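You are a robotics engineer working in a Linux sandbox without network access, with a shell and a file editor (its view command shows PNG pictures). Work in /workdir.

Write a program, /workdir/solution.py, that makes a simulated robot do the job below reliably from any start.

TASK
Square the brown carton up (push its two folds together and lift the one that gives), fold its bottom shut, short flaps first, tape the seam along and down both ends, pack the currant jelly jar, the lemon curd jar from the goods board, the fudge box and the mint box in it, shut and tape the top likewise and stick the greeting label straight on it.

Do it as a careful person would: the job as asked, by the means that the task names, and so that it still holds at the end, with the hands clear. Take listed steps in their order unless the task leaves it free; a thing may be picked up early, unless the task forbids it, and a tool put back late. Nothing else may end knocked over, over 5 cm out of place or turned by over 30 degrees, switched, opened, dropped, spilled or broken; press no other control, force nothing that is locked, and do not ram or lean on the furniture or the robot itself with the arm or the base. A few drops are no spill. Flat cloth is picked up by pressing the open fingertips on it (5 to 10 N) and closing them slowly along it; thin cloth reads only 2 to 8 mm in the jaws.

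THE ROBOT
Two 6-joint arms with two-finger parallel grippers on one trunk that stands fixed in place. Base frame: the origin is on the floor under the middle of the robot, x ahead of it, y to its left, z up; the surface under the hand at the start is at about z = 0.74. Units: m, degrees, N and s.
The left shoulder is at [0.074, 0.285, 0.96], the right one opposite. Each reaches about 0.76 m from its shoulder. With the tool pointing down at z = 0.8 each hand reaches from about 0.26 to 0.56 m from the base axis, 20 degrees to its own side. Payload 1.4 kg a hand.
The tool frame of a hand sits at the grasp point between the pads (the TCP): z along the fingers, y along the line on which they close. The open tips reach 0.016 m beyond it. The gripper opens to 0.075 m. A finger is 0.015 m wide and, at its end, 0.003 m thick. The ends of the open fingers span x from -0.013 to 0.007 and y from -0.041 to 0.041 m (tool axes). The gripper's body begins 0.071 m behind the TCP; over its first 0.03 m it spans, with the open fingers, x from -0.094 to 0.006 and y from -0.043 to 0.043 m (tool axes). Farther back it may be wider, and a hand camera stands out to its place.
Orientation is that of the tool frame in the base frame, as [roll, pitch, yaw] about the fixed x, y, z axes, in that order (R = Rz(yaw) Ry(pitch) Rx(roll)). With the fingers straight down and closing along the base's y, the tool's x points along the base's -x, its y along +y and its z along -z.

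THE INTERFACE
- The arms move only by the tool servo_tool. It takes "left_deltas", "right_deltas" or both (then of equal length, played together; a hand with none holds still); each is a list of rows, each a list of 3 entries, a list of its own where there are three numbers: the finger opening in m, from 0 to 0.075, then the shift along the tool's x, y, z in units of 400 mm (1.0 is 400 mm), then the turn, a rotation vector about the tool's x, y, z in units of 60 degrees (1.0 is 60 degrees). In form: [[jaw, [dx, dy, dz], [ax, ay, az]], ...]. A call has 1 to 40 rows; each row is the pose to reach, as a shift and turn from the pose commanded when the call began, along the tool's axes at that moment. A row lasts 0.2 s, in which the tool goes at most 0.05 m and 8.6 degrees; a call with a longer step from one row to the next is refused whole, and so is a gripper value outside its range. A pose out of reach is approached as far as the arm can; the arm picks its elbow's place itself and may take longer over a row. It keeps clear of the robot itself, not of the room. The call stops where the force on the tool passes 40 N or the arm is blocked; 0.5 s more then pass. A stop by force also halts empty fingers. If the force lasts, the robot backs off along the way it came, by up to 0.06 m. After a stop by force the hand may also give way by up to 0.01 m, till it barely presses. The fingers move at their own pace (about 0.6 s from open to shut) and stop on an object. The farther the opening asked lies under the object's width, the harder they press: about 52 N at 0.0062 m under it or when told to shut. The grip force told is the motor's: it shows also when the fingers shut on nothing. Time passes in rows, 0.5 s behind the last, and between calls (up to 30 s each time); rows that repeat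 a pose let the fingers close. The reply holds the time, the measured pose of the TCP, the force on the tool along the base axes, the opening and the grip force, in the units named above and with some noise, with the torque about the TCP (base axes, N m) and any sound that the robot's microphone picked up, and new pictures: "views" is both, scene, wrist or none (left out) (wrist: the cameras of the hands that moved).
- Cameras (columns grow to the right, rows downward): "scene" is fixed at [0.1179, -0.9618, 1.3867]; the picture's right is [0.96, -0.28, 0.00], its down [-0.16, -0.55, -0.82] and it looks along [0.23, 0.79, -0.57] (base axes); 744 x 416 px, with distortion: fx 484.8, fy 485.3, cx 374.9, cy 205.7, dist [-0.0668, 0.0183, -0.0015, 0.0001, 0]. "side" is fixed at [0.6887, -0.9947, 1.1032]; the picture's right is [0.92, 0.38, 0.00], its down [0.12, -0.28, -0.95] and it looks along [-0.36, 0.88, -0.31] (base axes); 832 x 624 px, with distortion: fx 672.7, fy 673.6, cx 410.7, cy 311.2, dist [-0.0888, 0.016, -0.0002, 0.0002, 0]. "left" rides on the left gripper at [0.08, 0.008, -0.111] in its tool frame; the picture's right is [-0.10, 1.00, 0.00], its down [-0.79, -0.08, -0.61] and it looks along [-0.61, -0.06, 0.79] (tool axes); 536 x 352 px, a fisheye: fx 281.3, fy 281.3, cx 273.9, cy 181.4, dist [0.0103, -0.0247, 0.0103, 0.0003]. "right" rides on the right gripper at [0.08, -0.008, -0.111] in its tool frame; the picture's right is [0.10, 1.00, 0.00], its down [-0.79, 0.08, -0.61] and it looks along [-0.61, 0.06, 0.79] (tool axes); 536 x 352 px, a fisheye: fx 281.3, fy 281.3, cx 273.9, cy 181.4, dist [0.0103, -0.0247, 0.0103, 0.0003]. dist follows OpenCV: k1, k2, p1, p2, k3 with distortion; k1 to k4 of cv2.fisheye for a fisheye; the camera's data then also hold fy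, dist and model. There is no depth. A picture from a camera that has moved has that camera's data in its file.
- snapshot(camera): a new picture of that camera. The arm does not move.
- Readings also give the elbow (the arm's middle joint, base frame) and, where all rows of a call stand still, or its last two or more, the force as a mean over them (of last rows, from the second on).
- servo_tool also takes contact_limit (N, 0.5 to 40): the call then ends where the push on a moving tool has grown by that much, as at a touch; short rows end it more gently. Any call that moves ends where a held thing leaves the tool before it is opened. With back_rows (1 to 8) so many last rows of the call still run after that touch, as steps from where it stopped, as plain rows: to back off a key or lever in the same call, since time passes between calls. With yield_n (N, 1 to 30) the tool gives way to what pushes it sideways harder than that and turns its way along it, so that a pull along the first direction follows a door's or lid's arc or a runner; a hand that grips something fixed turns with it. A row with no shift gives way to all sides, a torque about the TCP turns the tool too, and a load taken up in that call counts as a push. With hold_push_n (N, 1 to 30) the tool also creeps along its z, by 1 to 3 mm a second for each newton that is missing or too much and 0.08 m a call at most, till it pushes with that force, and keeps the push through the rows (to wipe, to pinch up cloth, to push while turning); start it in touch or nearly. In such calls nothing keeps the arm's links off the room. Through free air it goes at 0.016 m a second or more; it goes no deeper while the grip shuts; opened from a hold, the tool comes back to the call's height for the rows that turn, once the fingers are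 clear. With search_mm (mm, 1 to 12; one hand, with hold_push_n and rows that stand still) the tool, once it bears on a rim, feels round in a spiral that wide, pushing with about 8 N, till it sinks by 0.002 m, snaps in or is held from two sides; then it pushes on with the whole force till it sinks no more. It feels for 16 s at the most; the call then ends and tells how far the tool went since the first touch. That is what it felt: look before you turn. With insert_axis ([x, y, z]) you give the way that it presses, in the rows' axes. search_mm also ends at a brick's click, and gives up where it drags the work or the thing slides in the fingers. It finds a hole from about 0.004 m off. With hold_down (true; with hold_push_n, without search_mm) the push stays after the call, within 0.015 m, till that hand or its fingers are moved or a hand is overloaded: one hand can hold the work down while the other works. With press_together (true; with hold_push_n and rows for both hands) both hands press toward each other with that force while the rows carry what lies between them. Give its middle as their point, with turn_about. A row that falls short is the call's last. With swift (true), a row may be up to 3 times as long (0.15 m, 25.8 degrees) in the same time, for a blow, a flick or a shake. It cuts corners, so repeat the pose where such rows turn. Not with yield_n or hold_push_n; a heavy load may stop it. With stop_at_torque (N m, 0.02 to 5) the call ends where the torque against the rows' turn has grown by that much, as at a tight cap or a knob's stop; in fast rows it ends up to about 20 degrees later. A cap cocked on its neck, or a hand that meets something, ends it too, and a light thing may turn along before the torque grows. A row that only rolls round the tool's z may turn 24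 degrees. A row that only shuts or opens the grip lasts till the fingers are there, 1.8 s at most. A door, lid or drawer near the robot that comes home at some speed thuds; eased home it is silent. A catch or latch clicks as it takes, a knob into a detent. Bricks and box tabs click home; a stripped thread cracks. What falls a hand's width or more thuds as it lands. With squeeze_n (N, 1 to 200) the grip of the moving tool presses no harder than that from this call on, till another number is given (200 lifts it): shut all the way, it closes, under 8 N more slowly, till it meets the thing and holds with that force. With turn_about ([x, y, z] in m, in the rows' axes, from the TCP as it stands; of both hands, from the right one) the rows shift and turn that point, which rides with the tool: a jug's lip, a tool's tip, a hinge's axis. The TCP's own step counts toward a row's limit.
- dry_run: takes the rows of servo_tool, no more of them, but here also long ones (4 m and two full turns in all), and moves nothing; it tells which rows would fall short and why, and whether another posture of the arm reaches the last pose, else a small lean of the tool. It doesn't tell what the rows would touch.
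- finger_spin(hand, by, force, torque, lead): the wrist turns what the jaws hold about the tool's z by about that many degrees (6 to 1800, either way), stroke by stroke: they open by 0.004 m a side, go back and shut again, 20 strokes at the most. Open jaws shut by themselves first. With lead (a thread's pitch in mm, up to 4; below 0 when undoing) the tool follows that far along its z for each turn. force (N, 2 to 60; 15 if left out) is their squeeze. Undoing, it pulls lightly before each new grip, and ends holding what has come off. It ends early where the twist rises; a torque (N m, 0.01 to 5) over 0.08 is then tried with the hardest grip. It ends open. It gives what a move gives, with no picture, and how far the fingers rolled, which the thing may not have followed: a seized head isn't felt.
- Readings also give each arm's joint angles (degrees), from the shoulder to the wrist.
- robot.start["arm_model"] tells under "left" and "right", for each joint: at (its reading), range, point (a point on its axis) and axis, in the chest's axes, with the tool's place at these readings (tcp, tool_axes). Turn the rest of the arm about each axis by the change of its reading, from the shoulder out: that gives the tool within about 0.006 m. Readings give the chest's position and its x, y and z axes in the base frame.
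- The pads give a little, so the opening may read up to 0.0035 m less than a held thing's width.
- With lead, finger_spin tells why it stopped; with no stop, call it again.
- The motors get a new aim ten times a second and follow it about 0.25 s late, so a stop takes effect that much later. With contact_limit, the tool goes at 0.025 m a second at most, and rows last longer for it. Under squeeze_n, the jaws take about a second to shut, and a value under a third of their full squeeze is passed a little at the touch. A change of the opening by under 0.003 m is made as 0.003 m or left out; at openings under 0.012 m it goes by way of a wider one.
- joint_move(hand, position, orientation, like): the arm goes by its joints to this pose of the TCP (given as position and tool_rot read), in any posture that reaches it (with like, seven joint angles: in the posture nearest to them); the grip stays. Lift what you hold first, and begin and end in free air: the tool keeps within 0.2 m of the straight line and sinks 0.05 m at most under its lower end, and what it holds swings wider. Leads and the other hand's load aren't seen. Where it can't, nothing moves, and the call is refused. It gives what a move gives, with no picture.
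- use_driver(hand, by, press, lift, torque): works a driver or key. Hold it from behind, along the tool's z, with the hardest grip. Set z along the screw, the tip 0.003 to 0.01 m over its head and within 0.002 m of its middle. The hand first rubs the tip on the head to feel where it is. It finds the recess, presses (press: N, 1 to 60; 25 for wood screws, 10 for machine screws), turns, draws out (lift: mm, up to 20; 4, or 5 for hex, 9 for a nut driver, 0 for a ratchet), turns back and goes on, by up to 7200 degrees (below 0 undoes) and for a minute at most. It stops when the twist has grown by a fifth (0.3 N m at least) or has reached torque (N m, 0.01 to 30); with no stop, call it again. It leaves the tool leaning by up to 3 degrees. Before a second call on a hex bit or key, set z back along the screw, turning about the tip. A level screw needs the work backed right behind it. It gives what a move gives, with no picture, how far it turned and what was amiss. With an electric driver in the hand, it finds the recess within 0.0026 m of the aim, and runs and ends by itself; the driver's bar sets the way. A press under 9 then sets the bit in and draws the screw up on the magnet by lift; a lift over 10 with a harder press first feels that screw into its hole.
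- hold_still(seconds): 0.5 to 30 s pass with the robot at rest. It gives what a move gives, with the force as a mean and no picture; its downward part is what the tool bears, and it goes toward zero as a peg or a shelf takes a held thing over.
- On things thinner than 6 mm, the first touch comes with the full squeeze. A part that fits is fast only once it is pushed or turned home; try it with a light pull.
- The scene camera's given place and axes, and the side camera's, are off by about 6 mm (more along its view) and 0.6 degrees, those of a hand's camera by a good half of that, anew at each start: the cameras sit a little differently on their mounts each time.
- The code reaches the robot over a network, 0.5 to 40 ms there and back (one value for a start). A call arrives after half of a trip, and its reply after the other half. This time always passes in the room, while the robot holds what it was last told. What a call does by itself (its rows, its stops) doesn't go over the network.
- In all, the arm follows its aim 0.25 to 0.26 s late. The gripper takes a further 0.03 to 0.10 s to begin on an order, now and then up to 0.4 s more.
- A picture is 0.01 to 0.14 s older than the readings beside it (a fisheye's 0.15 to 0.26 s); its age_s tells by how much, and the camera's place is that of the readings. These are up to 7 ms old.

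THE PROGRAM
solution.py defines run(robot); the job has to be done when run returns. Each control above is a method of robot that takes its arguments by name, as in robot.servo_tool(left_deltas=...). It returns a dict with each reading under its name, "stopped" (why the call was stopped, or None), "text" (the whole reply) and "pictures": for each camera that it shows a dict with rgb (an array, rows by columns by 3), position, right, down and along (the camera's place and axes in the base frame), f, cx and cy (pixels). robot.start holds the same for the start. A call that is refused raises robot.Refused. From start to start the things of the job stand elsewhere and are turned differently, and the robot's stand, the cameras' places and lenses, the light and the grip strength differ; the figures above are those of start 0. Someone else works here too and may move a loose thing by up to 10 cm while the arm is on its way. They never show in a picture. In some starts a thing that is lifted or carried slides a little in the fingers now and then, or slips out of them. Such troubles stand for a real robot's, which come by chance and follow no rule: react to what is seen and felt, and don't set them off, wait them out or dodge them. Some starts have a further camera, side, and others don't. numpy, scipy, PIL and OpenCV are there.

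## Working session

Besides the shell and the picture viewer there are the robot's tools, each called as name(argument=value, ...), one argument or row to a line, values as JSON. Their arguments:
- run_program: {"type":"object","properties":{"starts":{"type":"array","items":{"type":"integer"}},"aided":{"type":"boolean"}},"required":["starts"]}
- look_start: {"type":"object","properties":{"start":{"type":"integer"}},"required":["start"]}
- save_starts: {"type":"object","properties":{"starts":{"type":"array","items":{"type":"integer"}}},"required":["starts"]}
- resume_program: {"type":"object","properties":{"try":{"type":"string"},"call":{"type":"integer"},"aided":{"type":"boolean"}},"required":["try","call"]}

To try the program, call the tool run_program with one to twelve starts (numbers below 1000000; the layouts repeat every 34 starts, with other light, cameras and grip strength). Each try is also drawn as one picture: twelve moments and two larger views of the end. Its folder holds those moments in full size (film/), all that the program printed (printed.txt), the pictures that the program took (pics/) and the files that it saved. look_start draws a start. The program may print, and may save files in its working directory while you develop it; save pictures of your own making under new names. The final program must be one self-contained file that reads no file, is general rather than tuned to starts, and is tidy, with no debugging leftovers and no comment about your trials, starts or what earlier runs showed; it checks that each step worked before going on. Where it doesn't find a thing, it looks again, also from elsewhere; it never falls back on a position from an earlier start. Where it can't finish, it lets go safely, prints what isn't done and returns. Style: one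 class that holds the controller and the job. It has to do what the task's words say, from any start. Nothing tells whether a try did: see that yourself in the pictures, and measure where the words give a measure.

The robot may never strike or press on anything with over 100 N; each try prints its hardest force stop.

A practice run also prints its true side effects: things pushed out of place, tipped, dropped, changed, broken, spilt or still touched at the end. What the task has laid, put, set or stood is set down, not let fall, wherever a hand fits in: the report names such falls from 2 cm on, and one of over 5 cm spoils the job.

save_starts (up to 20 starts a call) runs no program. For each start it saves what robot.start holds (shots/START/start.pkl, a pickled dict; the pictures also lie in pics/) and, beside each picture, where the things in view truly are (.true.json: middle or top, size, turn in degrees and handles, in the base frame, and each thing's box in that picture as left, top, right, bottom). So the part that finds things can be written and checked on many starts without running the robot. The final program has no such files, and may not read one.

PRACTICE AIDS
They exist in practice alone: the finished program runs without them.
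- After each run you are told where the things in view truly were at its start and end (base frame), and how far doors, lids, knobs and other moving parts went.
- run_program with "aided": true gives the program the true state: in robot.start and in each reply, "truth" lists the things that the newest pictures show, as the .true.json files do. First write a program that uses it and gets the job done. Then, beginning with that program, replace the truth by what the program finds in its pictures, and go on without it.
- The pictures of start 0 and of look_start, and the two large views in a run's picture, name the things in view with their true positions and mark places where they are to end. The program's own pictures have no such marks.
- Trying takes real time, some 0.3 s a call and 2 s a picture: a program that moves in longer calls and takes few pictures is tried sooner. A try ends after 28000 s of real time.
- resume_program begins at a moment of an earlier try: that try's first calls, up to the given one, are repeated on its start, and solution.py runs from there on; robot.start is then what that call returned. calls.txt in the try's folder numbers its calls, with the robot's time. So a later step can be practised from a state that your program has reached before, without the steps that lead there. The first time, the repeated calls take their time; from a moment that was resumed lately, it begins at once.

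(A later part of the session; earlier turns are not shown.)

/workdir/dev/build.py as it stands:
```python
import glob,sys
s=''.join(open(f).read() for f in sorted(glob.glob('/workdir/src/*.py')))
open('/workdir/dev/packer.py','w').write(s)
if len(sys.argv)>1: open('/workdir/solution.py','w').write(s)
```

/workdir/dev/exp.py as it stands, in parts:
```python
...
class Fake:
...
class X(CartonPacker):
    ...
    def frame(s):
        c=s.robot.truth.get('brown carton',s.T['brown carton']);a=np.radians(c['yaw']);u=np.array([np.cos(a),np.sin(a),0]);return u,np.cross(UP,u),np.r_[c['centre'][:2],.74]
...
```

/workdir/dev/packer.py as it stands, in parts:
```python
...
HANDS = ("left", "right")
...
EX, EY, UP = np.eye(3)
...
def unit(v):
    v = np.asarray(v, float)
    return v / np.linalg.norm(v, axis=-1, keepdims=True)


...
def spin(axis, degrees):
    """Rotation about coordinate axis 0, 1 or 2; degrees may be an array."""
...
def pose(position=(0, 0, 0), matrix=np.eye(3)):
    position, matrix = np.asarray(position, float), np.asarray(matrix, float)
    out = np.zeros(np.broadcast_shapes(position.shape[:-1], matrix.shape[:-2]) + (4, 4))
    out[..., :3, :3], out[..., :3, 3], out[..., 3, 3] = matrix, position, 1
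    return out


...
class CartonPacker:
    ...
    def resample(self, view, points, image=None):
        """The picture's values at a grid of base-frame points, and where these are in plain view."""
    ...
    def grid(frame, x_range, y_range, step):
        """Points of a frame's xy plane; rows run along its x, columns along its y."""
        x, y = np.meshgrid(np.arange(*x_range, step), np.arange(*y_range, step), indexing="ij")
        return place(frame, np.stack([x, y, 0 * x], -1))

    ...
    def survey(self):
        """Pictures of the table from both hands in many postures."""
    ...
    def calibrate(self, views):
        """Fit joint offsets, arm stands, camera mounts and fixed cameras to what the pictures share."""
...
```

run_program(
  starts=[40,44,52,57,61,66],
  aided=true,
)

```text
start 40: the program ran to its end; ended at 35 s after 30 calls; force stops 0; side effects: none; picture: runs/068_start40/film.png
truly, at the start (base frame, m): brown carton middle [0.376, -0.155, 0.742], turned -81.0 degrees; currant jelly jar middle [0.324, 0.143, 0.784], turned 15.0 degrees; brown carton inside top [0.332, -0.163, 0.818], turned -81.0 degrees; lemon curd jar middle [0.411, 0.166, 0.784], turned 15.0 degrees; fudge box middle [0.348, 0.051, 0.769], turned 15.0 degrees; mint box middle [0.435, 0.074, 0.769], turned 15.0 degrees; greeting label middle [0.594, 0.102, 0.815], turned -87.0 degrees; brown carton left bottom flap middle [0.287, -0.139, 0.748], turned to 0.0 degrees (shut 90.0, open 0.0); brown carton front bottom flap middle [0.288, -0.17, 0.742], turned to 0.0 degrees (shut 90.0, open 0.0); goods board middle [0.379, 0.109, 0.744], turned 15.0 degrees; brown carton left wall middle [0.371, -0.126, 0.748], turned to 2.0 degrees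 (shut 90.0, open 0.0); brown carton back bottom flap middle [0.312, -0.318, 0.751], turned to 0.0 degrees (shut 90.0, open 0.0); brown carton back wall middle [0.4, -0.303, 0.751], turned to 178.0 degrees (shut 90.0, open 0.0); brown carton left top flap middle [0.455, -0.112, 0.748], turned to 0.0 degrees (shut 90.0, open 0.0); brown carton front top flap middle [0.464, -0.141, 0.742], turned to 0.0 degrees (shut 90.0, open 0.0); brown carton right bottom flap middle [0.321, -0.347, 0.744], turned to -0.0 degrees (shut 90.0, open 0.0)
truly, at the end (base frame, m): brown carton middle [0.376, -0.155, 0.742], turned -81.0 degrees; currant jelly jar middle [0.324, 0.143, 0.784], turned 15.0 degrees; brown carton inside top [0.332, -0.163, 0.818], turned -81.0 degrees; lemon curd jar middle [0.411, 0.166, 0.784], turned 15.0 degrees; fudge box middle [0.348, 0.051, 0.769], turned 15.0 degrees; mint box middle [0.435, 0.074, 0.769], turned 15.0 degrees; greeting label middle [0.594, 0.102, 0.815], turned -87.0 degrees; goods board middle [0.379, 0.109, 0.744], turned 15.0 degrees; brown carton back top flap middle [0.488, -0.289, 0.751], turned to 0.0 degrees (shut 90.0, open 0.0); brown carton right top flap middle [0.489, -0.32, 0.744], turned to -0.0 degrees (shut 90.0, open 0.0); brown carton back wall middle [0.4, -0.303, 0.751], turned to 178.0 degrees (shut 90.0, open 0.0); brown carton right wall middle [0.405, -0.333, 0.744], turned to 2.0 degrees (shut 90.0, open 0.0); label feeder middle [0.619, 0.103, 0.777], turned -87.0 degrees; brown carton front top flap middle [0.464, -0.141, 0.742], turned to 0.0 degrees (shut 90.0, open 0.0); brown carton back bottom flap middle [0.312, -0.318, 0.751], turned to 0.0 degrees (shut 90.0, open 0.0); brown carton left top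 flap middle [0.455, -0.112, 0.748], turned to 0.0 degrees (shut 90.0, open 0.0)
truly, parts that move: brown carton left bottom flap turns from 90 (shut) to 0 (open) degrees: 0 at the start, 0 to 0 on the way, 0 at the end; brown carton front bottom flap turns from 90 (shut) to 0 (open) degrees: 0 at the start, 0 to 0 on the way, 0 at the end; brown carton left wall turns from 90 (shut) to 0 (open) degrees: 2 at the start, 2 to 2 on the way, 2 at the end; brown carton back bottom flap turns from 90 (shut) to 0 (open) degrees: 0 at the start, 0 to 0 on the way, 0 at the end; brown carton back wall turns from 90 (shut) to 0 (open) degrees: 178 at the start, 178 to 178 on the way, 178 at the end; brown carton left top flap turns from 90 (shut) to 0 (open) degrees: 0 at the start, 0 to 0 on the way, 0 at the end; brown carton front top flap turns from 90 (shut) to 0 (open) degrees: 0 at the start, 0 to 0 on the way, 0 at the end; brown carton right bottom flap turns from 90 (shut) to 0 (open) degrees: -0 at the start, -0 to -0 on the way, -0 at the end
CK survey call 30 t 35.3

start 44: the program ran to its end; ended at 35 s after 30 calls; force stops 0; side effects: none; picture: runs/068_start44/film.png
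truly, at the start (base frame, m): brown carton middle [0.568, -0.224, 0.742], turned -118.0 degrees; currant jelly jar middle [0.438, 0.148, 0.784], turned 26.0 degrees; brown carton inside top [0.529, -0.203, 0.818], turned -118.0 degrees; lemon curd jar middle [0.519, 0.187, 0.784], turned 26.0 degrees; fudge box middle [0.479, 0.062, 0.769], turned 26.0 degrees; mint box middle [0.56, 0.101, 0.769], turned 26.0 degrees; greeting label middle [0.74, 0.054, 0.815], turned -89.0 degrees; brown carton back bottom flap middle [0.419, -0.315, 0.751], turned to 0.0 degrees (shut 90.0, open 0.0); brown carton right bottom flap middle [0.408, -0.343, 0.744], turned to -0.0 degrees (shut 90.0, open 0.0); brown carton front bottom flap middle [0.49, -0.182, 0.742], turned to 0.0 degrees (shut 90.0, open 0.0); brown carton left bottom flap middle [0.507, -0.158, 0.748], turned to 0.0 degrees (shut 90.0, open 0.0); brown carton back wall middle [0.498, -0.356, 0.751], turned to 178.0 degrees (shut 90.0, open 0.0); brown carton right wall middle [0.483, -0.383, 0.744], turned to 2.0 degrees (shut 90.0, open 0.0); brown carton left wall middle [0.582, -0.198, 0.748], turned to 2.0 degrees (shut 90.0, open 0.0); brown carton back top flap middle [0.576, -0.398, 0.751], turned to 0.0 degrees (shut 90.0, open 0.0)
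truly, at the end (base frame, m): brown carton middle [0.568, -0.224, 0.742], turned -118.0 degrees; currant jelly jar middle [0.438, 0.148, 0.784], turned 26.0 degrees; brown carton inside top [0.529, -0.203, 0.818], turned -118.0 degrees; lemon curd jar middle [0.519, 0.187, 0.784], turned 26.0 degrees; fudge box middle [0.479, 0.062, 0.769], turned 26.0 degrees; mint box middle [0.56, 0.101, 0.769], turned 26.0 degrees; greeting label middle [0.74, 0.054, 0.815], turned -89.0 degrees; goods board middle [0.499, 0.125, 0.744], turned 26.0 degrees; brown carton back wall middle [0.498, -0.356, 0.751], turned to 178.0 degrees (shut 90.0, open 0.0); brown carton back bottom flap middle [0.419, -0.315, 0.751], turned to 0.0 degrees (shut 90.0, open 0.0); brown carton right wall middle [0.483, -0.383, 0.744], turned to 2.0 degrees (shut 90.0, open 0.0); brown carton right bottom flap middle [0.408, -0.343, 0.744], turned to -0.0 degrees (shut 90.0, open 0.0); brown carton front bottom flap middle [0.49, -0.182, 0.742], turned to 0.0 degrees (shut 90.0, open 0.0); brown carton back top flap middle [0.576, -0.398, 0.751], turned to 0.0 degrees (shut 90.0, open 0.0); brown carton left wall middle [0.582, -0.198, 0.748], turned to 2.0 degrees (shut 90.0, open 0.0); brown carton left bottom flap middle [0.507, -0.158, 0.748], turned to 0.0 degrees (shut 90.0, open 0.0)
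truly, parts that move: brown carton back bottom flap turns from 90 (shut) to 0 (open) degrees: 0 at the start, 0 to 0 on the way, 0 at the end; brown carton right bottom flap turns from 90 (shut) to 0 (open) degrees: -0 at the start, -0 to -0 on the way, -0 at the end; brown carton front bottom flap turns from 90 (shut) to 0 (open) degrees: 0 at the start, 0 to 0 on the way, 0 at the end; brown carton left bottom flap turns from 90 (shut) to 0 (open) degrees: 0 at the start, 0 to 0 on the way, 0 at the end; brown carton back wall turns from 90 (shut) to 0 (open) degrees: 178 at the start, 178 to 178 on the way, 178 at the end; brown carton right wall turns from 90 (shut) to 0 (open) degrees: 2 at the start, 2 to 2 on the way, 2 at the end; brown carton left wall turns from 90 (shut) to 0 (open) degrees: 2 at the start, 2 to 2 on the way, 2 at the end; brown carton back top flap turns from 90 (shut) to 0 (open) degrees: 0 at the start, 0 to 0 on the way, 0 at the end
CK survey call 30 t 34.6

start 52: the program ran to its end; ended at 35 s after 30 calls; force stops 0; side effects: none; picture: runs/068_start52/film.png
truly, at the start (base frame, m): brown carton middle [0.398, -0.11, 0.742], turned 161.0 degrees; currant jelly jar middle [0.272, 0.146, 0.784], turned 109.0 degrees; brown carton inside top [0.412, -0.068, 0.818], turned 161.0 degrees; lemon curd jar middle [0.243, 0.232, 0.784], turned 109.0 degrees; fudge box middle [0.362, 0.177, 0.769], turned 109.0 degrees; mint box middle [0.333, 0.262, 0.769], turned 109.0 degrees; greeting label middle [0.567, 0.206, 0.815], turned -103.0 degrees; brown carton back wall middle [0.256, -0.062, 0.751], turned to 178.0 degrees (shut 90.0, open 0.0); brown carton back top flap middle [0.227, -0.146, 0.751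], turned to 0.0 degrees (shut 90.0, open 0.0); brown carton left wall middle [0.426, -0.12, 0.748], turned to 2.0 degrees (shut 90.0, open 0.0); brown carton front top flap middle [0.369, -0.195, 0.742], turned to 0.0 degrees (shut 90.0, open 0.0); brown carton back bottom flap middle [0.284, 0.022, 0.751], turned to 0.0 degrees (shut 90.0, open 0.0); brown carton left top flap middle [0.399, -0.201, 0.748], turned to 0.0 degrees (shut 90.0, open 0.0); brown carton front bottom flap middle [0.426, -0.026, 0.742], turned to 0.0 degrees (shut 90.0, open 0.0); brown carton left bottom flap middle [0.453, -0.04, 0.748], turned to 0.0 degrees (shut 90.0, open 0.0); brown carton right bottom flap middle [0.255, 0.028, 0.744], turned to -0.0 degrees (shut 90.0, open 0.0)
truly, at the end (base frame, m): brown carton middle [0.398, -0.11, 0.742], turned 161.0 degrees; currant jelly jar middle [0.272, 0.146, 0.784], turned 109.0 degrees; brown carton inside top [0.412, -0.068, 0.818], turned 161.0 degrees; lemon curd jar middle [0.243, 0.232, 0.784], turned 109.0 degrees; fudge box middle [0.362, 0.177, 0.769], turned 109.0 degrees; mint box middle [0.333, 0.262, 0.769], turned 109.0 degrees; greeting label middle [0.567, 0.206, 0.815], turned -103.0 degrees; brown carton front bottom flap middle [0.426, -0.026, 0.742], turned to 0.0 degrees (shut 90.0, open 0.0); label feeder middle [0.592, 0.2, 0.777], turned -103.0 degrees; brown carton left bottom flap middle [0.453, -0.04, 0.748], turned to 0.0 degrees (shut 90.0, open 0.0); goods board middle [0.302, 0.204, 0.744], turned 109.0 degrees; brown carton back bottom flap middle [0.284, 0.022, 0.751], turned to 0.0 degrees (shut 90.0, open 0.0); red tape gun middle [0.42, -0.427, 0.769], turned -3.0 degrees; brown carton left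 top flap middle [0.399, -0.201, 0.748], turned to 0.0 degrees (shut 90.0, open 0.0); brown carton right bottom flap middle [0.255, 0.028, 0.744], turned to -0.0 degrees (shut 90.0, open 0.0); brown carton front top flap middle [0.369, -0.195, 0.742], turned to 0.0 degrees (shut 90.0, open 0.0)
truly, parts that move: brown carton back wall turns from 90 (shut) to 0 (open) degrees: 178 at the start, 178 to 178 on the way, 178 at the end; brown carton back top flap turns from 90 (shut) to 0 (open) degrees: 0 at the start, 0 to 0 on the way, 0 at the end; brown carton left wall turns from 90 (shut) to 0 (open) degrees: 2 at the start, 2 to 2 on the way, 2 at the end; brown carton front top flap turns from 90 (shut) to 0 (open) degrees: 0 at the start, 0 to 0 on the way, 0 at the end; brown carton back bottom flap turns from 90 (shut) to 0 (open) degrees: 0 at the start, 0 to 0 on the way, 0 at the end; brown carton left top flap turns from 90 (shut) to 0 (open) degrees: 0 at the start, 0 to 0 on the way, 0 at the end; brown carton front bottom flap turns from 90 (shut) to 0 (open) degrees: 0 at the start, 0 to 0 on the way, 0 at the end; brown carton left bottom flap turns from 90 (shut) to 0 (open) degrees: 0 at the start, 0 to 0 on the way, 0 at the end
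CK survey call 30 t 34.8

start 57: the program ran to its end; ended at 35 s after 30 calls; force stops 0; side effects: none; picture: runs/068_start57/film.png
truly, at the start (base frame, m): brown carton middle [0.502, -0.148, 0.742], turned -68.0 degrees; currant jelly jar middle [0.465, 0.045, 0.784], turned 105.0 degrees; brown carton inside top [0.46, -0.164, 0.818], turned -68.0 degrees; lemon curd jar middle [0.441, 0.132, 0.784], turned 105.0 degrees; fudge box middle [0.556, 0.07, 0.769], turned 105.0 degrees; mint box middle [0.533, 0.157, 0.769], turned 105.0 degrees; greeting label middle [0.695, 0.085, 0.815], turned -79.0 degrees; brown carton left bottom flap middle [0.411, -0.151, 0.748], turned to 0.0 degrees (shut 90.0, open 0.0); brown carton front bottom flap middle [0.419, -0.18, 0.742], turned to 0.0 degrees (shut 90.0, open 0.0); brown carton left wall middle [0.491, -0.12, 0.748], turned to 2.0 degrees (shut 90.0, open 0.0); brown carton back bottom flap middle [0.474, -0.32, 0.751], turned to 0.0 degrees (shut 90.0, open 0.0); brown carton left top flap middle [0.57, -0.089, 0.748], turned to 0.0 degrees (shut 90.0, open 0.0); brown carton front top flap middle [0.584, -0.115, 0.742], turned to 0.0 degrees (shut 90.0, open 0.0); brown carton right bottom flap middle [0.489, -0.346, 0.744], turned to -0.0 degrees (shut 90.0, open 0.0); brown carton back wall middle [0.557, -0.287, 0.751], turned to 178.0 degrees (shut 90.0, open 0.0); goods board middle [0.498, 0.101, 0.744], turned 105.0 degrees
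truly, at the end (base frame, m): brown carton middle [0.502, -0.148, 0.742], turned -68.0 degrees; currant jelly jar middle [0.465, 0.045, 0.784], turned 105.0 degrees; brown carton inside top [0.46, -0.164, 0.818], turned -68.0 degrees; lemon curd jar middle [0.441, 0.132, 0.784], turned 105.0 degrees; fudge box middle [0.556, 0.07, 0.769], turned 105.0 degrees; mint box middle [0.533, 0.157, 0.769], turned 105.0 degrees; greeting label middle [0.695, 0.085, 0.815], turned -79.0 degrees; goods board middle [0.498, 0.101, 0.744], turned 105.0 degrees; brown carton back bottom flap middle [0.474, -0.32, 0.751], turned to 0.0 degrees (shut 90.0, open 0.0); brown carton back wall middle [0.557, -0.287, 0.751], turned to 178.0 degrees (shut 90.0, open 0.0); brown carton right bottom flap middle [0.489, -0.346, 0.744], turned to -0.0 degrees (shut 90.0, open 0.0); brown carton right wall middle [0.568, -0.315, 0.744], turned to 2.0 degrees (shut 90.0, open 0.0); brown carton front bottom flap middle [0.419, -0.18, 0.742], turned to 0.0 degrees (shut 90.0, open 0.0); brown carton back top flap middle [0.639, -0.255, 0.751], turned to 0.0 degrees (shut 90.0, open 0.0); brown carton right top flap middle [0.647, -0.284, 0.744], turned to -0.0 degrees (shut 90.0, open 0.0); brown carton left bottom flap middle [0.411, -0.151, 0.748], turned to 0.0 degrees (shut 90.0, open 0.0)
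truly, parts that move: brown carton left bottom flap turns from 90 (shut) to 0 (open) degrees: 0 at the start, 0 to 0 on the way, 0 at the end; brown carton front bottom flap turns from 90 (shut) to 0 (open) degrees: 0 at the start, 0 to 0 on the way, 0 at the end; brown carton left wall turns from 90 (shut) to 0 (open) degrees: 2 at the start, 2 to 2 on the way, 2 at the end; brown carton back bottom flap turns from 90 (shut) to 0 (open) degrees: 0 at the start, 0 to 0 on the way, 0 at the end; brown carton left top flap turns from 90 (shut) to 0 (open) degrees: 0 at the start, 0 to 0 on the way, 0 at the end; brown carton front top flap turns from 90 (shut) to 0 (open) degrees: 0 at the start, 0 to 0 on the way, 0 at the end; brown carton right bottom flap turns from 90 (shut) to 0 (open) degrees: -0 at the start, -0 to -0 on the way, -0 at the end; brown carton back wall turns from 90 (shut) to 0 (open) degrees: 178 at the start, 178 to 178 on the way, 178 at the end
CK survey call 30 t 35.1

start 61: the program ran to its end; ended at 36 s after 30 calls; force stops 0; side effects: none; picture: runs/068_start61/film.png
truly, at the start (base frame, m): brown carton middle [0.479, -0.176, 0.742], turned -99.0 degrees; currant jelly jar middle [0.366, 0.055, 0.784], turned 92.0 degrees; brown carton inside top [0.435, -0.169, 0.818], turned -99.0 degrees; lemon curd jar middle [0.364, 0.145, 0.784], turned 92.0 degrees; fudge box middle [0.461, 0.058, 0.769], turned 92.0 degrees; mint box middle [0.459, 0.148, 0.769], turned 92.0 degrees; greeting label middle [0.61, 0.105, 0.815], turned -98.0 degrees; brown carton left bottom flap middle [0.399, -0.133, 0.748], turned to 0.0 degrees (shut 90.0, open 0.0); brown carton front bottom flap middle [0.391, -0.163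, 0.742], turned to 0.0 degrees (shut 90.0, open 0.0); brown carton back bottom flap middle [0.368, -0.311, 0.751], turned to 0.0 degrees (shut 90.0, open 0.0); brown carton left wall middle [0.483, -0.146, 0.748], turned to 2.0 degrees (shut 90.0, open 0.0); brown carton right bottom flap middle [0.368, -0.341, 0.744], turned to -0.0 degrees (shut 90.0, open 0.0); brown carton back wall middle [0.456, -0.324, 0.751], turned to 178.0 degrees (shut 90.0, open 0.0); brown carton right wall middle [0.452, -0.354, 0.744], turned to 2.0 degrees (shut 90.0, open 0.0); brown carton left top flap middle [0.567, -0.159, 0.748], turned to 0.0 degrees (shut 90.0, open 0.0); brown carton front top flap middle [0.567, -0.189, 0.742], turned to 0.0 degrees (shut 90.0, open 0.0)
truly, at the end (base frame, m): brown carton middle [0.479, -0.176, 0.742], turned -99.0 degrees; currant jelly jar middle [0.366, 0.055, 0.784], turned 92.0 degrees; brown carton inside top [0.435, -0.169, 0.818], turned -99.0 degrees; lemon curd jar middle [0.364, 0.145, 0.784], turned 92.0 degrees; fudge box middle [0.461, 0.058, 0.769], turned 92.0 degrees; mint box middle [0.459, 0.148, 0.769], turned 92.0 degrees; greeting label middle [0.61, 0.105, 0.815], turned -98.0 degrees; goods board middle [0.412, 0.101, 0.744], turned 92.0 degrees; brown carton back wall middle [0.456, -0.324, 0.751], turned to 178.0 degrees (shut 90.0, open 0.0); brown carton back top flap middle [0.544, -0.338, 0.751], turned to 0.0 degrees (shut 90.0, open 0.0); brown carton right wall middle [0.452, -0.354, 0.744], turned to 2.0 degrees (shut 90.0, open 0.0); brown carton right top flap middle [0.536, -0.367, 0.744], turned to -0.0 degrees (shut 90.0, open 0.0); brown carton back bottom flap middle [0.368, -0.311, 0.751],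 turned to 0.0 degrees (shut 90.0, open 0.0); brown carton front top flap middle [0.567, -0.189, 0.742], turned to 0.0 degrees (shut 90.0, open 0.0); label feeder middle [0.636, 0.102, 0.777], turned -98.0 degrees; brown carton left wall middle [0.483, -0.146, 0.748], turned to 2.0 degrees (shut 90.0, open 0.0)
truly, parts that move: brown carton left bottom flap turns from 90 (shut) to 0 (open) degrees: 0 at the start, 0 to 0 on the way, 0 at the end; brown carton front bottom flap turns from 90 (shut) to 0 (open) degrees: 0 at the start, 0 to 0 on the way, 0 at the end; brown carton back bottom flap turns from 90 (shut) to 0 (open) degrees: 0 at the start, 0 to 0 on the way, 0 at the end; brown carton left wall turns from 90 (shut) to 0 (open) degrees: 2 at the start, 2 to 2 on the way, 2 at the end; brown carton right bottom flap turns from 90 (shut) to 0 (open) degrees: -0 at the start, -0 to -0 on the way, -0 at the end; brown carton back wall turns from 90 (shut) to 0 (open) degrees: 178 at the start, 178 to 178 on the way, 178 at the end; brown carton right wall turns from 90 (shut) to 0 (open) degrees: 2 at the start, 2 to 2 on the way, 2 at the end; brown carton left top flap turns from 90 (shut) to 0 (open) degrees: 0 at the start, 0 to 0 on the way, 0 at the end
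CK survey call 30 t 35.4

start 66: the program ran to its end; ended at 35 s after 30 calls; force stops 0; side effects: none; picture: runs/068_start66/film.png
truly, at the start (base frame, m): brown carton middle [0.463, -0.048, 0.742], turned -110.0 degrees; currant jelly jar middle [0.477, 0.274, 0.784], turned 3.0 degrees; brown carton inside top [0.421, -0.033, 0.818], turned -110.0 degrees; lemon curd jar middle [0.567, 0.279, 0.784], turned 3.0 degrees; fudge box middle [0.482, 0.179, 0.769], turned 3.0 degrees; mint box middle [0.572, 0.184, 0.769], turned 3.0 degrees; greeting label middle [0.689, 0.215, 0.815], turned -82.0 degrees; brown carton back bottom flap middle [0.328, -0.158, 0.751], turned to 0.0 degrees (shut 90.0, open 0.0); brown carton front bottom flap middle [0.379, -0.018, 0.742], turned to 0.0 degrees (shut 90.0, open 0.0); brown carton left bottom flap middle [0.393, 0.009, 0.748], turned to 0.0 degrees (shut 90.0, open 0.0); brown carton right bottom flap middle [0.321, -0.188, 0.744], turned to -0.0 degrees (shut 90.0, open 0.0); brown carton back wall middle [0.411, -0.189, 0.751], turned to 178.0 degrees (shut 90.0, open 0.0); brown carton left wall middle [0.473, -0.02, 0.748], turned to 2.0 degrees (shut 90.0, open 0.0); brown carton right wall middle [0.401, -0.217, 0.744], turned to 2.0 degrees (shut 90.0, open 0.0); brown carton back top flap middle [0.495, -0.219, 0.751], turned to 0.0 degrees (shut 90.0, open 0.0); brown carton left top flap middle [0.553, -0.049, 0.748], turned to 0.0 degrees (shut 90.0, open 0.0)
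truly, at the end (base frame, m): brown carton middle [0.463, -0.048, 0.742], turned -110.0 degrees; currant jelly jar middle [0.477, 0.274, 0.784], turned 3.0 degrees; brown carton inside top [0.421, -0.033, 0.818], turned -110.0 degrees; lemon curd jar middle [0.567, 0.279, 0.784], turned 3.0 degrees; fudge box middle [0.482, 0.179, 0.769], turned 3.0 degrees; mint box middle [0.572, 0.184, 0.769], turned 3.0 degrees; greeting label middle [0.689, 0.215, 0.815], turned -82.0 degrees; brown carton left bottom flap middle [0.393, 0.009, 0.748], turned to 0.0 degrees (shut 90.0, open 0.0); brown carton back top flap middle [0.495, -0.219, 0.751], turned to 0.0 degrees (shut 90.0, open 0.0); brown carton right top flap middle [0.481, -0.246, 0.744], turned to -0.0 degrees (shut 90.0, open 0.0); brown carton left wall middle [0.473, -0.02, 0.748], turned to 2.0 degrees (shut 90.0, open 0.0); brown carton front bottom flap middle [0.379, -0.018, 0.742], turned to 0.0 degrees (shut 90.0, open 0.0); brown carton back wall middle [0.411, -0.189, 0.751], turned to 178.0 degrees (shut 90.0, open 0.0); brown carton right wall middle [0.401, -0.217, 0.744], turned to 2.0 degrees (shut 90.0, open 0.0); goods board middle [0.524, 0.23, 0.744], turned 3.0 degrees; red tape gun middle [0.575, -0.444, 0.769], turned -1.0 degrees
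truly, parts that move: brown carton back bottom flap turns from 90 (shut) to 0 (open) degrees: 0 at the start, 0 to 0 on the way, 0 at the end; brown carton front bottom flap turns from 90 (shut) to 0 (open) degrees: 0 at the start, 0 to 0 on the way, 0 at the end; brown carton left bottom flap turns from 90 (shut) to 0 (open) degrees: 0 at the start, 0 to 0 on the way, 0 at the end; brown carton right bottom flap turns from 90 (shut) to 0 (open) degrees: -0 at the start, -0 to -0 on the way, -0 at the end; brown carton back wall turns from 90 (shut) to 0 (open) degrees: 178 at the start, 178 to 178 on the way, 178 at the end; brown carton left wall turns from 90 (shut) to 0 (open) degrees: 2 at the start, 2 to 2 on the way, 2 at the end; brown carton right wall turns from 90 (shut) to 0 (open) degrees: 2 at the start, 2 to 2 on the way, 2 at the end; brown carton back top flap turns from 90 (shut) to 0 (open) degrees: 0 at the start, 0 to 0 on the way, 0 at the end
CK survey call 30 t 35.4
```

```bash
cd /workdir; cat > dev/sv.py <<'E'
"calibrated surveys, cached"
import sys,glob,time;sys.path.insert(0,'/workdir/dev')
from exp import *
RUNS=sorted(glob.glob('/workdir/runs/06[78]_start*/survey.pkl'))
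def load(f,fresh=False):
    n=int(f.split('start')[1].split('/')[0]);c=f'/workdir/tmp/sv{n}.pkl'
    b=X(Fake(3),f.split('runs/')[1][:-4]);b.n=n
    if os.path.exists(c) and not fresh:b.__dict__.update(pickle.load(open(c,'rb')))
    else:
        t=time.time();b.points=b.calibrate(b.V);print(n,'cal',round(time.time()-t,1),len(b.points),b.shared)
        pickle.dump({k:v for k,v in b.__dict__.items() if k!='robot'},open(c,'wb'))
    return b
if __name__=='__main__':
    for f in RUNS[int(sys.argv[1])::2]:load(f,True)
E
(python3 dev/sv.py 0 & python3 dev/sv.py 1; wait)
cat > tmp/o.py <<'E'
import sys;sys.path.insert(0,'/workdir/dev')
from sv import *
ims=[]
for f in RUNS[4:10]:
    b=load(f);P=b.grid(pose(.749*UP),(.1,.9),(-.7,.45),.002)
    st=[]
    for v in b.V:
        if v.name not in HANDS:continue
        im,ok=b.resample(v,P);ok&=unit(P-v.frame[:3,3])[...,2]<-.5
        st.append(np.where(ok[...,None],im.astype(np.float32),np.nan))
    m=np.nan_to_num(np.nanmedian(st,0)).astype(np.uint8)[::-1,::-1].copy()
    for p in b.points:
        cv2.circle(m,(int((.45-p[1])/.002),int((.9-p[0])/.002)),0,(255,0,0) if p[2]>.76 else (0,0,255) if p[2]>.73 else (0,255,0),-1)
    ims.append(m)
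cv2.imwrite('tmp/m1.png',np.vstack([np.hstack(ims[i:i+3]) for i in(0,3)])[...,::-1])
E
python3 -W ignore tmp/o.py
```

```text
0 cal 20.5 1051 [269 247 143  17 112 335 138 171 180  78 269 112 150 148 186 208 107 255 158 356 206 283 247]
2 cal 19.5 1176 [462 229 173 269 124 452 156 200 144 117 362 117 155 195 329 263 100 307 160 492 285 301 385]
40 cal 18.9 1319 [227 222 182 363 228 277 205 191 216 145 454 123 212 220 316 248 181 273 233 397 370 277 195]
52 cal 16.0 1173 [181 170 214 133 208 296 235  95 200 105 463  41 205 187 234 222 194 300 205 290 343 250 137]
61 cal 18.4 1085 [283 156 179 232 174 316 222  74 177  74 477  62 231 124 314 156 183 274 232 350 325 238 253]
1 cal 20.1 1161 [352 259 156  66 100 334 131 234  98 170 410  86 172 161 312 274 127 327 122 451 291 387 264]
3 cal 19.3 1211 [387 188 172 214 118 308 246 161 183 133 421  55 242 121 321 187 148 286 151 407 277 239 288]
44 cal 21.3 983 [317 215 119 161 167 428 130 183 154 106 381  86 190 188 311 164 124 393 177 491 304 320 259]
57 cal 17.4 1146 [204 228 185 282 150 432 166 176 148 122 408 112 210 205 329 235 110 351 235 426 248 274 170]
66 cal 16.9 1146 [415 174  98 339 137 324 154 166 189 156 419  67 234 198 315 215  91 401 181 468 363 348 350]
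```

View /workdir/tmp/m1.png

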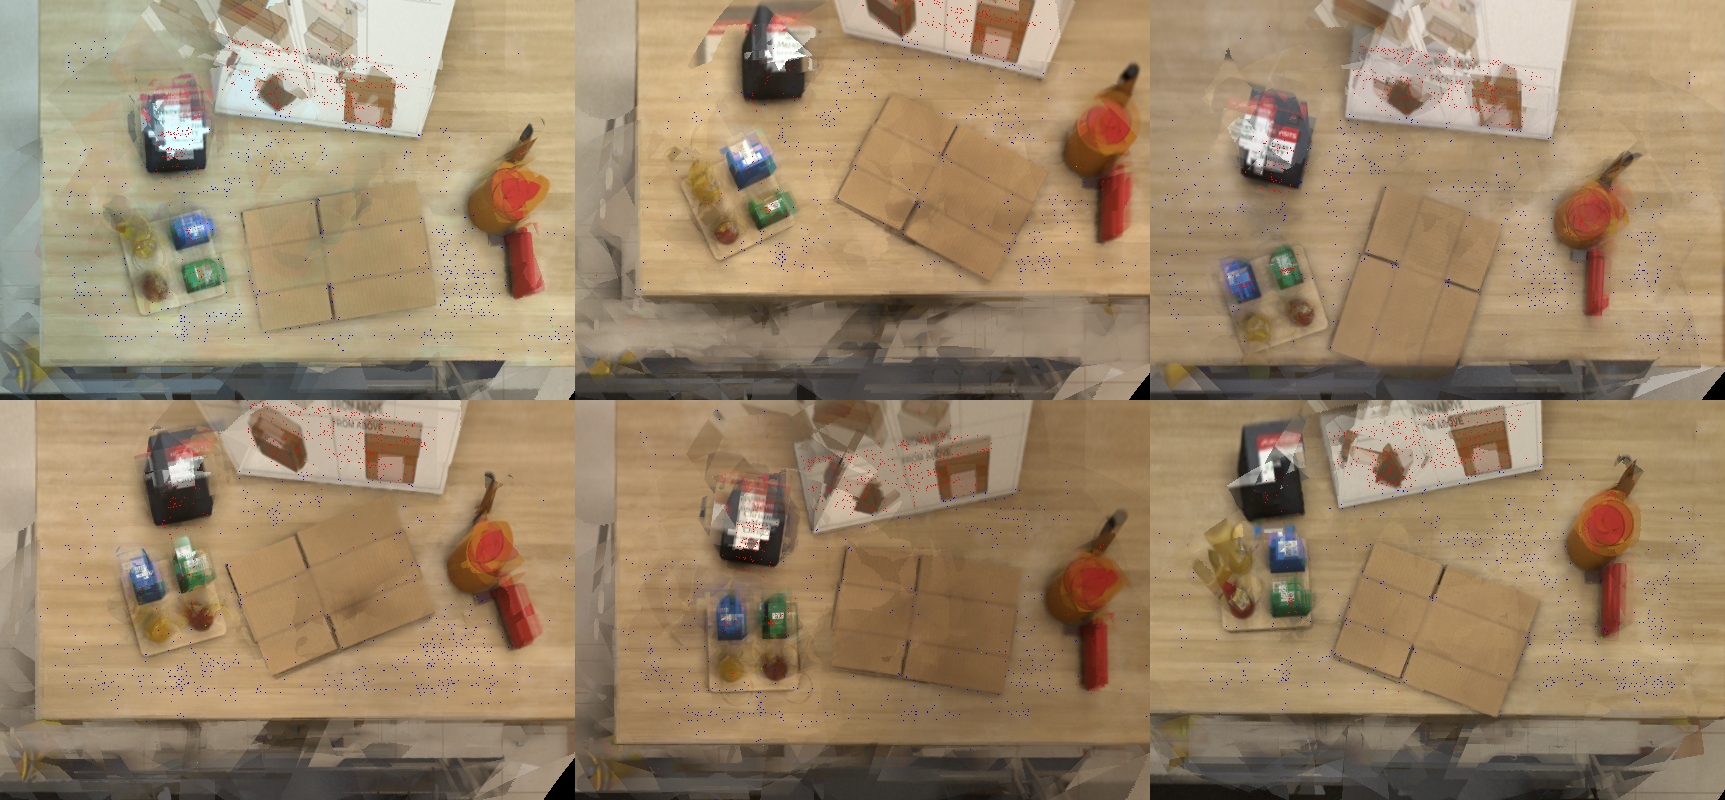

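```bash
cd /workdir; cat > tmp/o.py <<'E'
import sys;sys.path.insert(0,'/workdir/dev')
from sv import *
rows=[]
for f in (RUNS[4],RUNS[8],RUNS[9]):
    b=load(f);ims=[]
    for name,z,r in(('goods board',.77,.13),('goods board',.79,.13),('goods board',.82,.13),('red tape gun',.795,.19),('greeting label',.815,.1)):
        c=b.T[name]['centre'];P=b.grid(pose([c[0],c[1],z]),(-r,r),(-r,r),r/160)
        st=[]
        for v in b.V:
            if v.name not in HANDS:continue
            im,ok=b.resample(v,P);ok&=unit(P-v.frame[:3,3])[...,2]<-.4
            st.append(np.where(ok[...,None],im.astype(np.float32),np.nan))
        ims.append(np.nan_to_num(np.nanmedian(st,0)).astype(np.uint8)[::-1,::-1][:320,:320])
    rows.append(np.hstack(ims))
cv2.imwrite('tmp/m1.png',np.vstack(rows)[...,::-1])
E
python3 -W ignore tmp/o.py
```

```text
(no output)
```

View /workdir/tmp/m1.png

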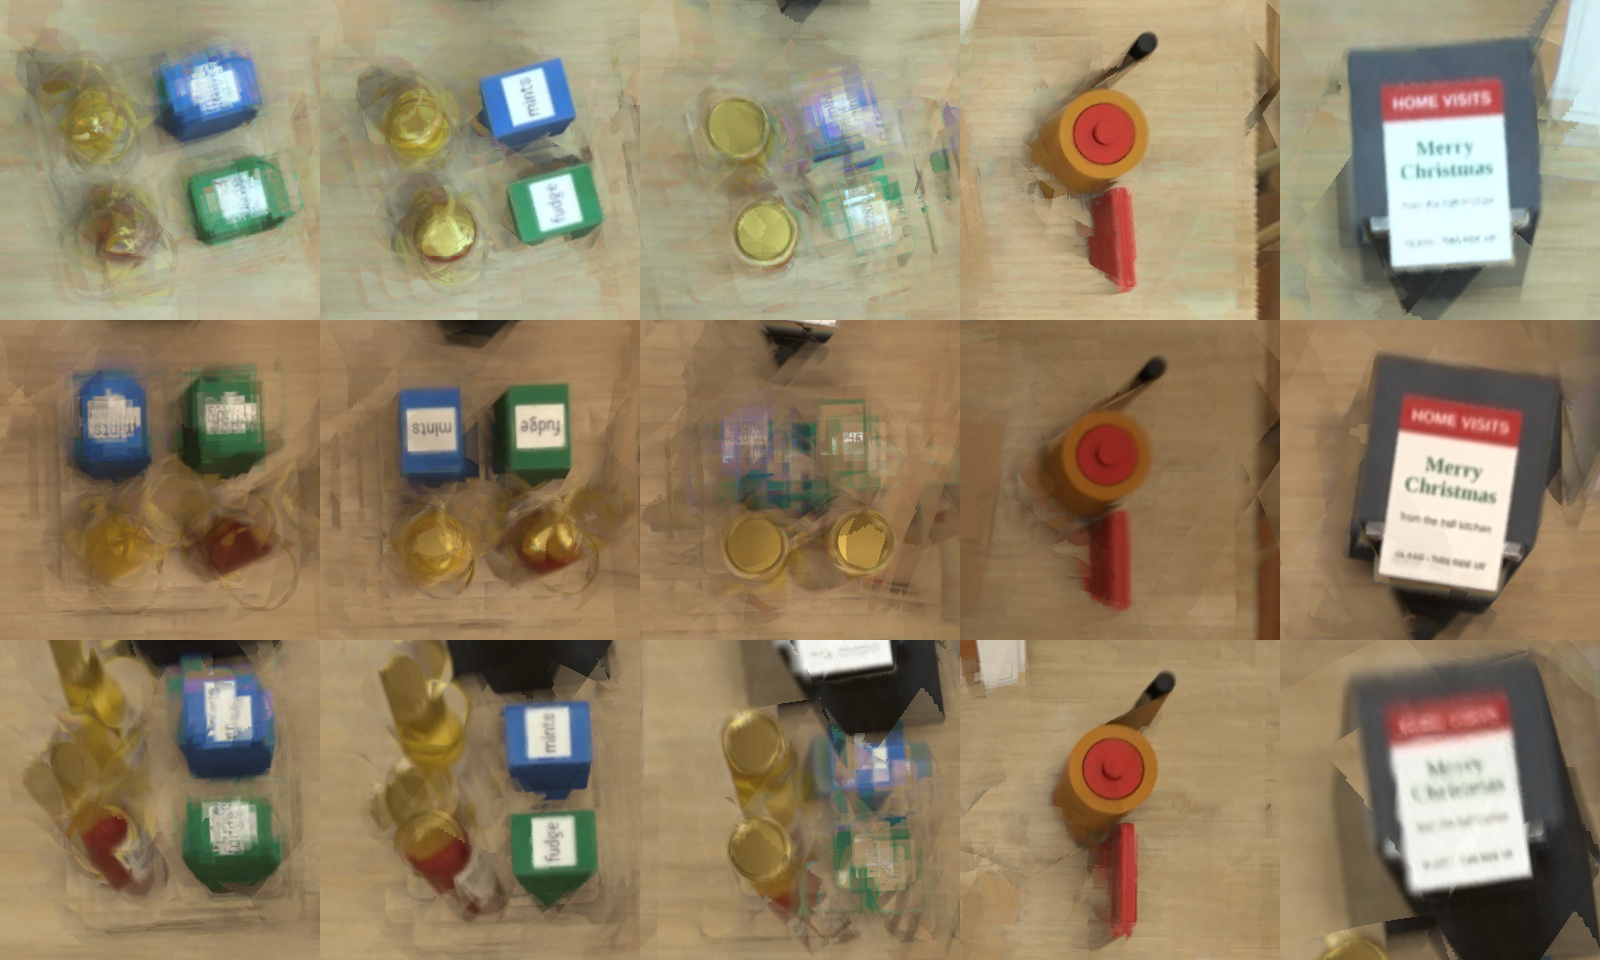

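```bash
cd /workdir; cat > tmp/o.py <<'E'
import sys;sys.path.insert(0,'/workdir/dev')
from sv import *
np.set_printoptions(precision=2)
def chroma(c):
    l=np.log(c.astype(float)+10);return np.stack([l[...,0]-l[...,1],l[...,2]-l[...,1],l[...,1]],-1)
for f in RUNS:
    b=load(f);P=b.grid(pose(.74*UP),(.3,.7),(-.6,.3),.01);wood={}
    for h in HANDS:
        c=[]
        for v in b.V:
            if v.name==h:
                im,ok=b.resample(v,P);c.append(chroma(im[ok]))
        wood[h]=np.median(np.vstack(c),0)
    o=f'{b.n} wood {wood["left"]} {wood["right"]}'
    for name,p in(('currant jelly jar',[0,0,-.012]),('lemon curd jar',[0,0,-.012]),('fudge box',[0,.027,.02]),('mint box',[0,.027,.02]),('red tape gun',[.055,.006,.026]),('greeting label',[0,.045,0]),('greeting label',[0,-.02,0]),('brown carton',[.15,0,.01])):
        t=b.T[name];Q=b.grid(pose(t['centre'],spin(2,t['yaw']))@pose(p),(-.004,.005),(-.004,.005),.004);c=[]
        for v in b.V:
            if v.name in HANDS:
                im,ok=b.resample(v,Q);c.append(chroma(im[ok])-wood[v.name])
        c=np.vstack(c);o+=f' {name[:3]}{np.median(c,0)}'
    print(o.replace('  ',' ').replace('[ ','[').replace('0.','.'))
E
python3 -W ignore tmp/o.py
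```

```text
0 wood [.17 -.29 5.06] [.17 -.32 5.07] cur[.34 -.01 -.98] lem[.08 -.63 -.27] fud[-.73 -.11 -.11] min[-.63 .7 -.23] red[.92 .1 -.78] gre[.34 .23 -.14] gre[-.17 .29 .51] bro[.05 -.05 -.03]
1 wood [.2 -.29 5.07] [.2 -.3  5.11] cur[.3 -.18 -.95] lem[.07 -.66 -.15] fud[-.69 -.12 -.19] min[-.54 .67 -.26] red[.68 .1 -.7 ] gre[.46 .24 -.45] gre[-.18 .28 .46] bro[.05 -.06 -.18]
2 wood [.13 -.28 4.91] [.16 -.3  5.01] cur[.18 -.07 -.72] lem[.08 -.61 -.28] fud[-.55 -.07 -.25] min[-.45 .65 -.25] red[.76 .05 -.72] gre[.54 .24 -.52] gre[-.14 .25 .53] bro[.05 -.04 -.08]
3 wood [.18 -.3  5. ] [.16 -.29 5.04] cur[.2 -.02 -.7 ] lem[.02 -.33 -.17] fud[-.68 -.09 -.17] min[-.51 .68 -.39] red[.86 .1 -.79] gre[.4  .23 -.16] gre[-.16 .26 .46] bro[.05 -.05 -.04]
40 wood [-.  -.18 5.21] [.11 -.26 5.08] cur[.06 -.3 -.28] lem[.04 -.39 -.25] fud[-.57 -.1 -.15] min[-.51 .64 -.32] red[.89 .09 -.73] gre[.4  .24 -.48] gre[-.12 .18 .36] bro[.05 -.06 -.05]
44 wood [.16 -.3  5.13] [.2 -.31 4.97] cur[.01 -.02 -.36] lem[.06 -.7 -.12] fud[-.68 -.1 -.16] min[-.59 .7 -.26] red[.66 -.14 -.6 ] gre[.38 .26 -.45] gre[-.17 .29 .45] bro[.05 -.05 -.04]
52 wood [.15 -.23 4.98] [.15 -.25 5.02] cur[.2 -.27 -.55] lem[.06 -.63 -.16] fud[-.69 -.1 -.18] min[-.61 .7 -.34] red[.78 .1 -.69] gre[.47 .23 -.36] gre[-.14 .24 .49] bro[.05 -.06 -.06]
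57 wood [.17 -.3  5.02] [.19 -.3  5.01] cur[.2 -.16 -.57] lem[.06 -.46 -.11] fud[-.63 -.1 -.13] min[-.56 .67 -.2 ] red[.67 .09 -.67] gre[.37 .24 -.41] gre[-.17 .28 .49] bro[.05 -.06 -.08]
61 wood [.2 -.33 4.92] [.22 -.36 4.66] cur[.29 -.34 -.77] lem[.06 -.51 -.14] fud[-.53 -.04 -.06] min[-.51 .65 -.23] red[.82 .07 -.7 ] gre[.38 .27 -.44] gre[-.16 .26 .58] bro[.06 -.05 -.07]
66 wood [.16 -.29 4.96] [.15 -.3  4.99] cur[.44 -.01 -.96] lem[.06 -.45 -.26] fud[-.21 .  -.26] min[-.1  .21 -.26] red[.88 .08 -.83] gre[.3  .24 -.13] gre[-.16 .26 .52] bro[.05 -.05 -.01]
```

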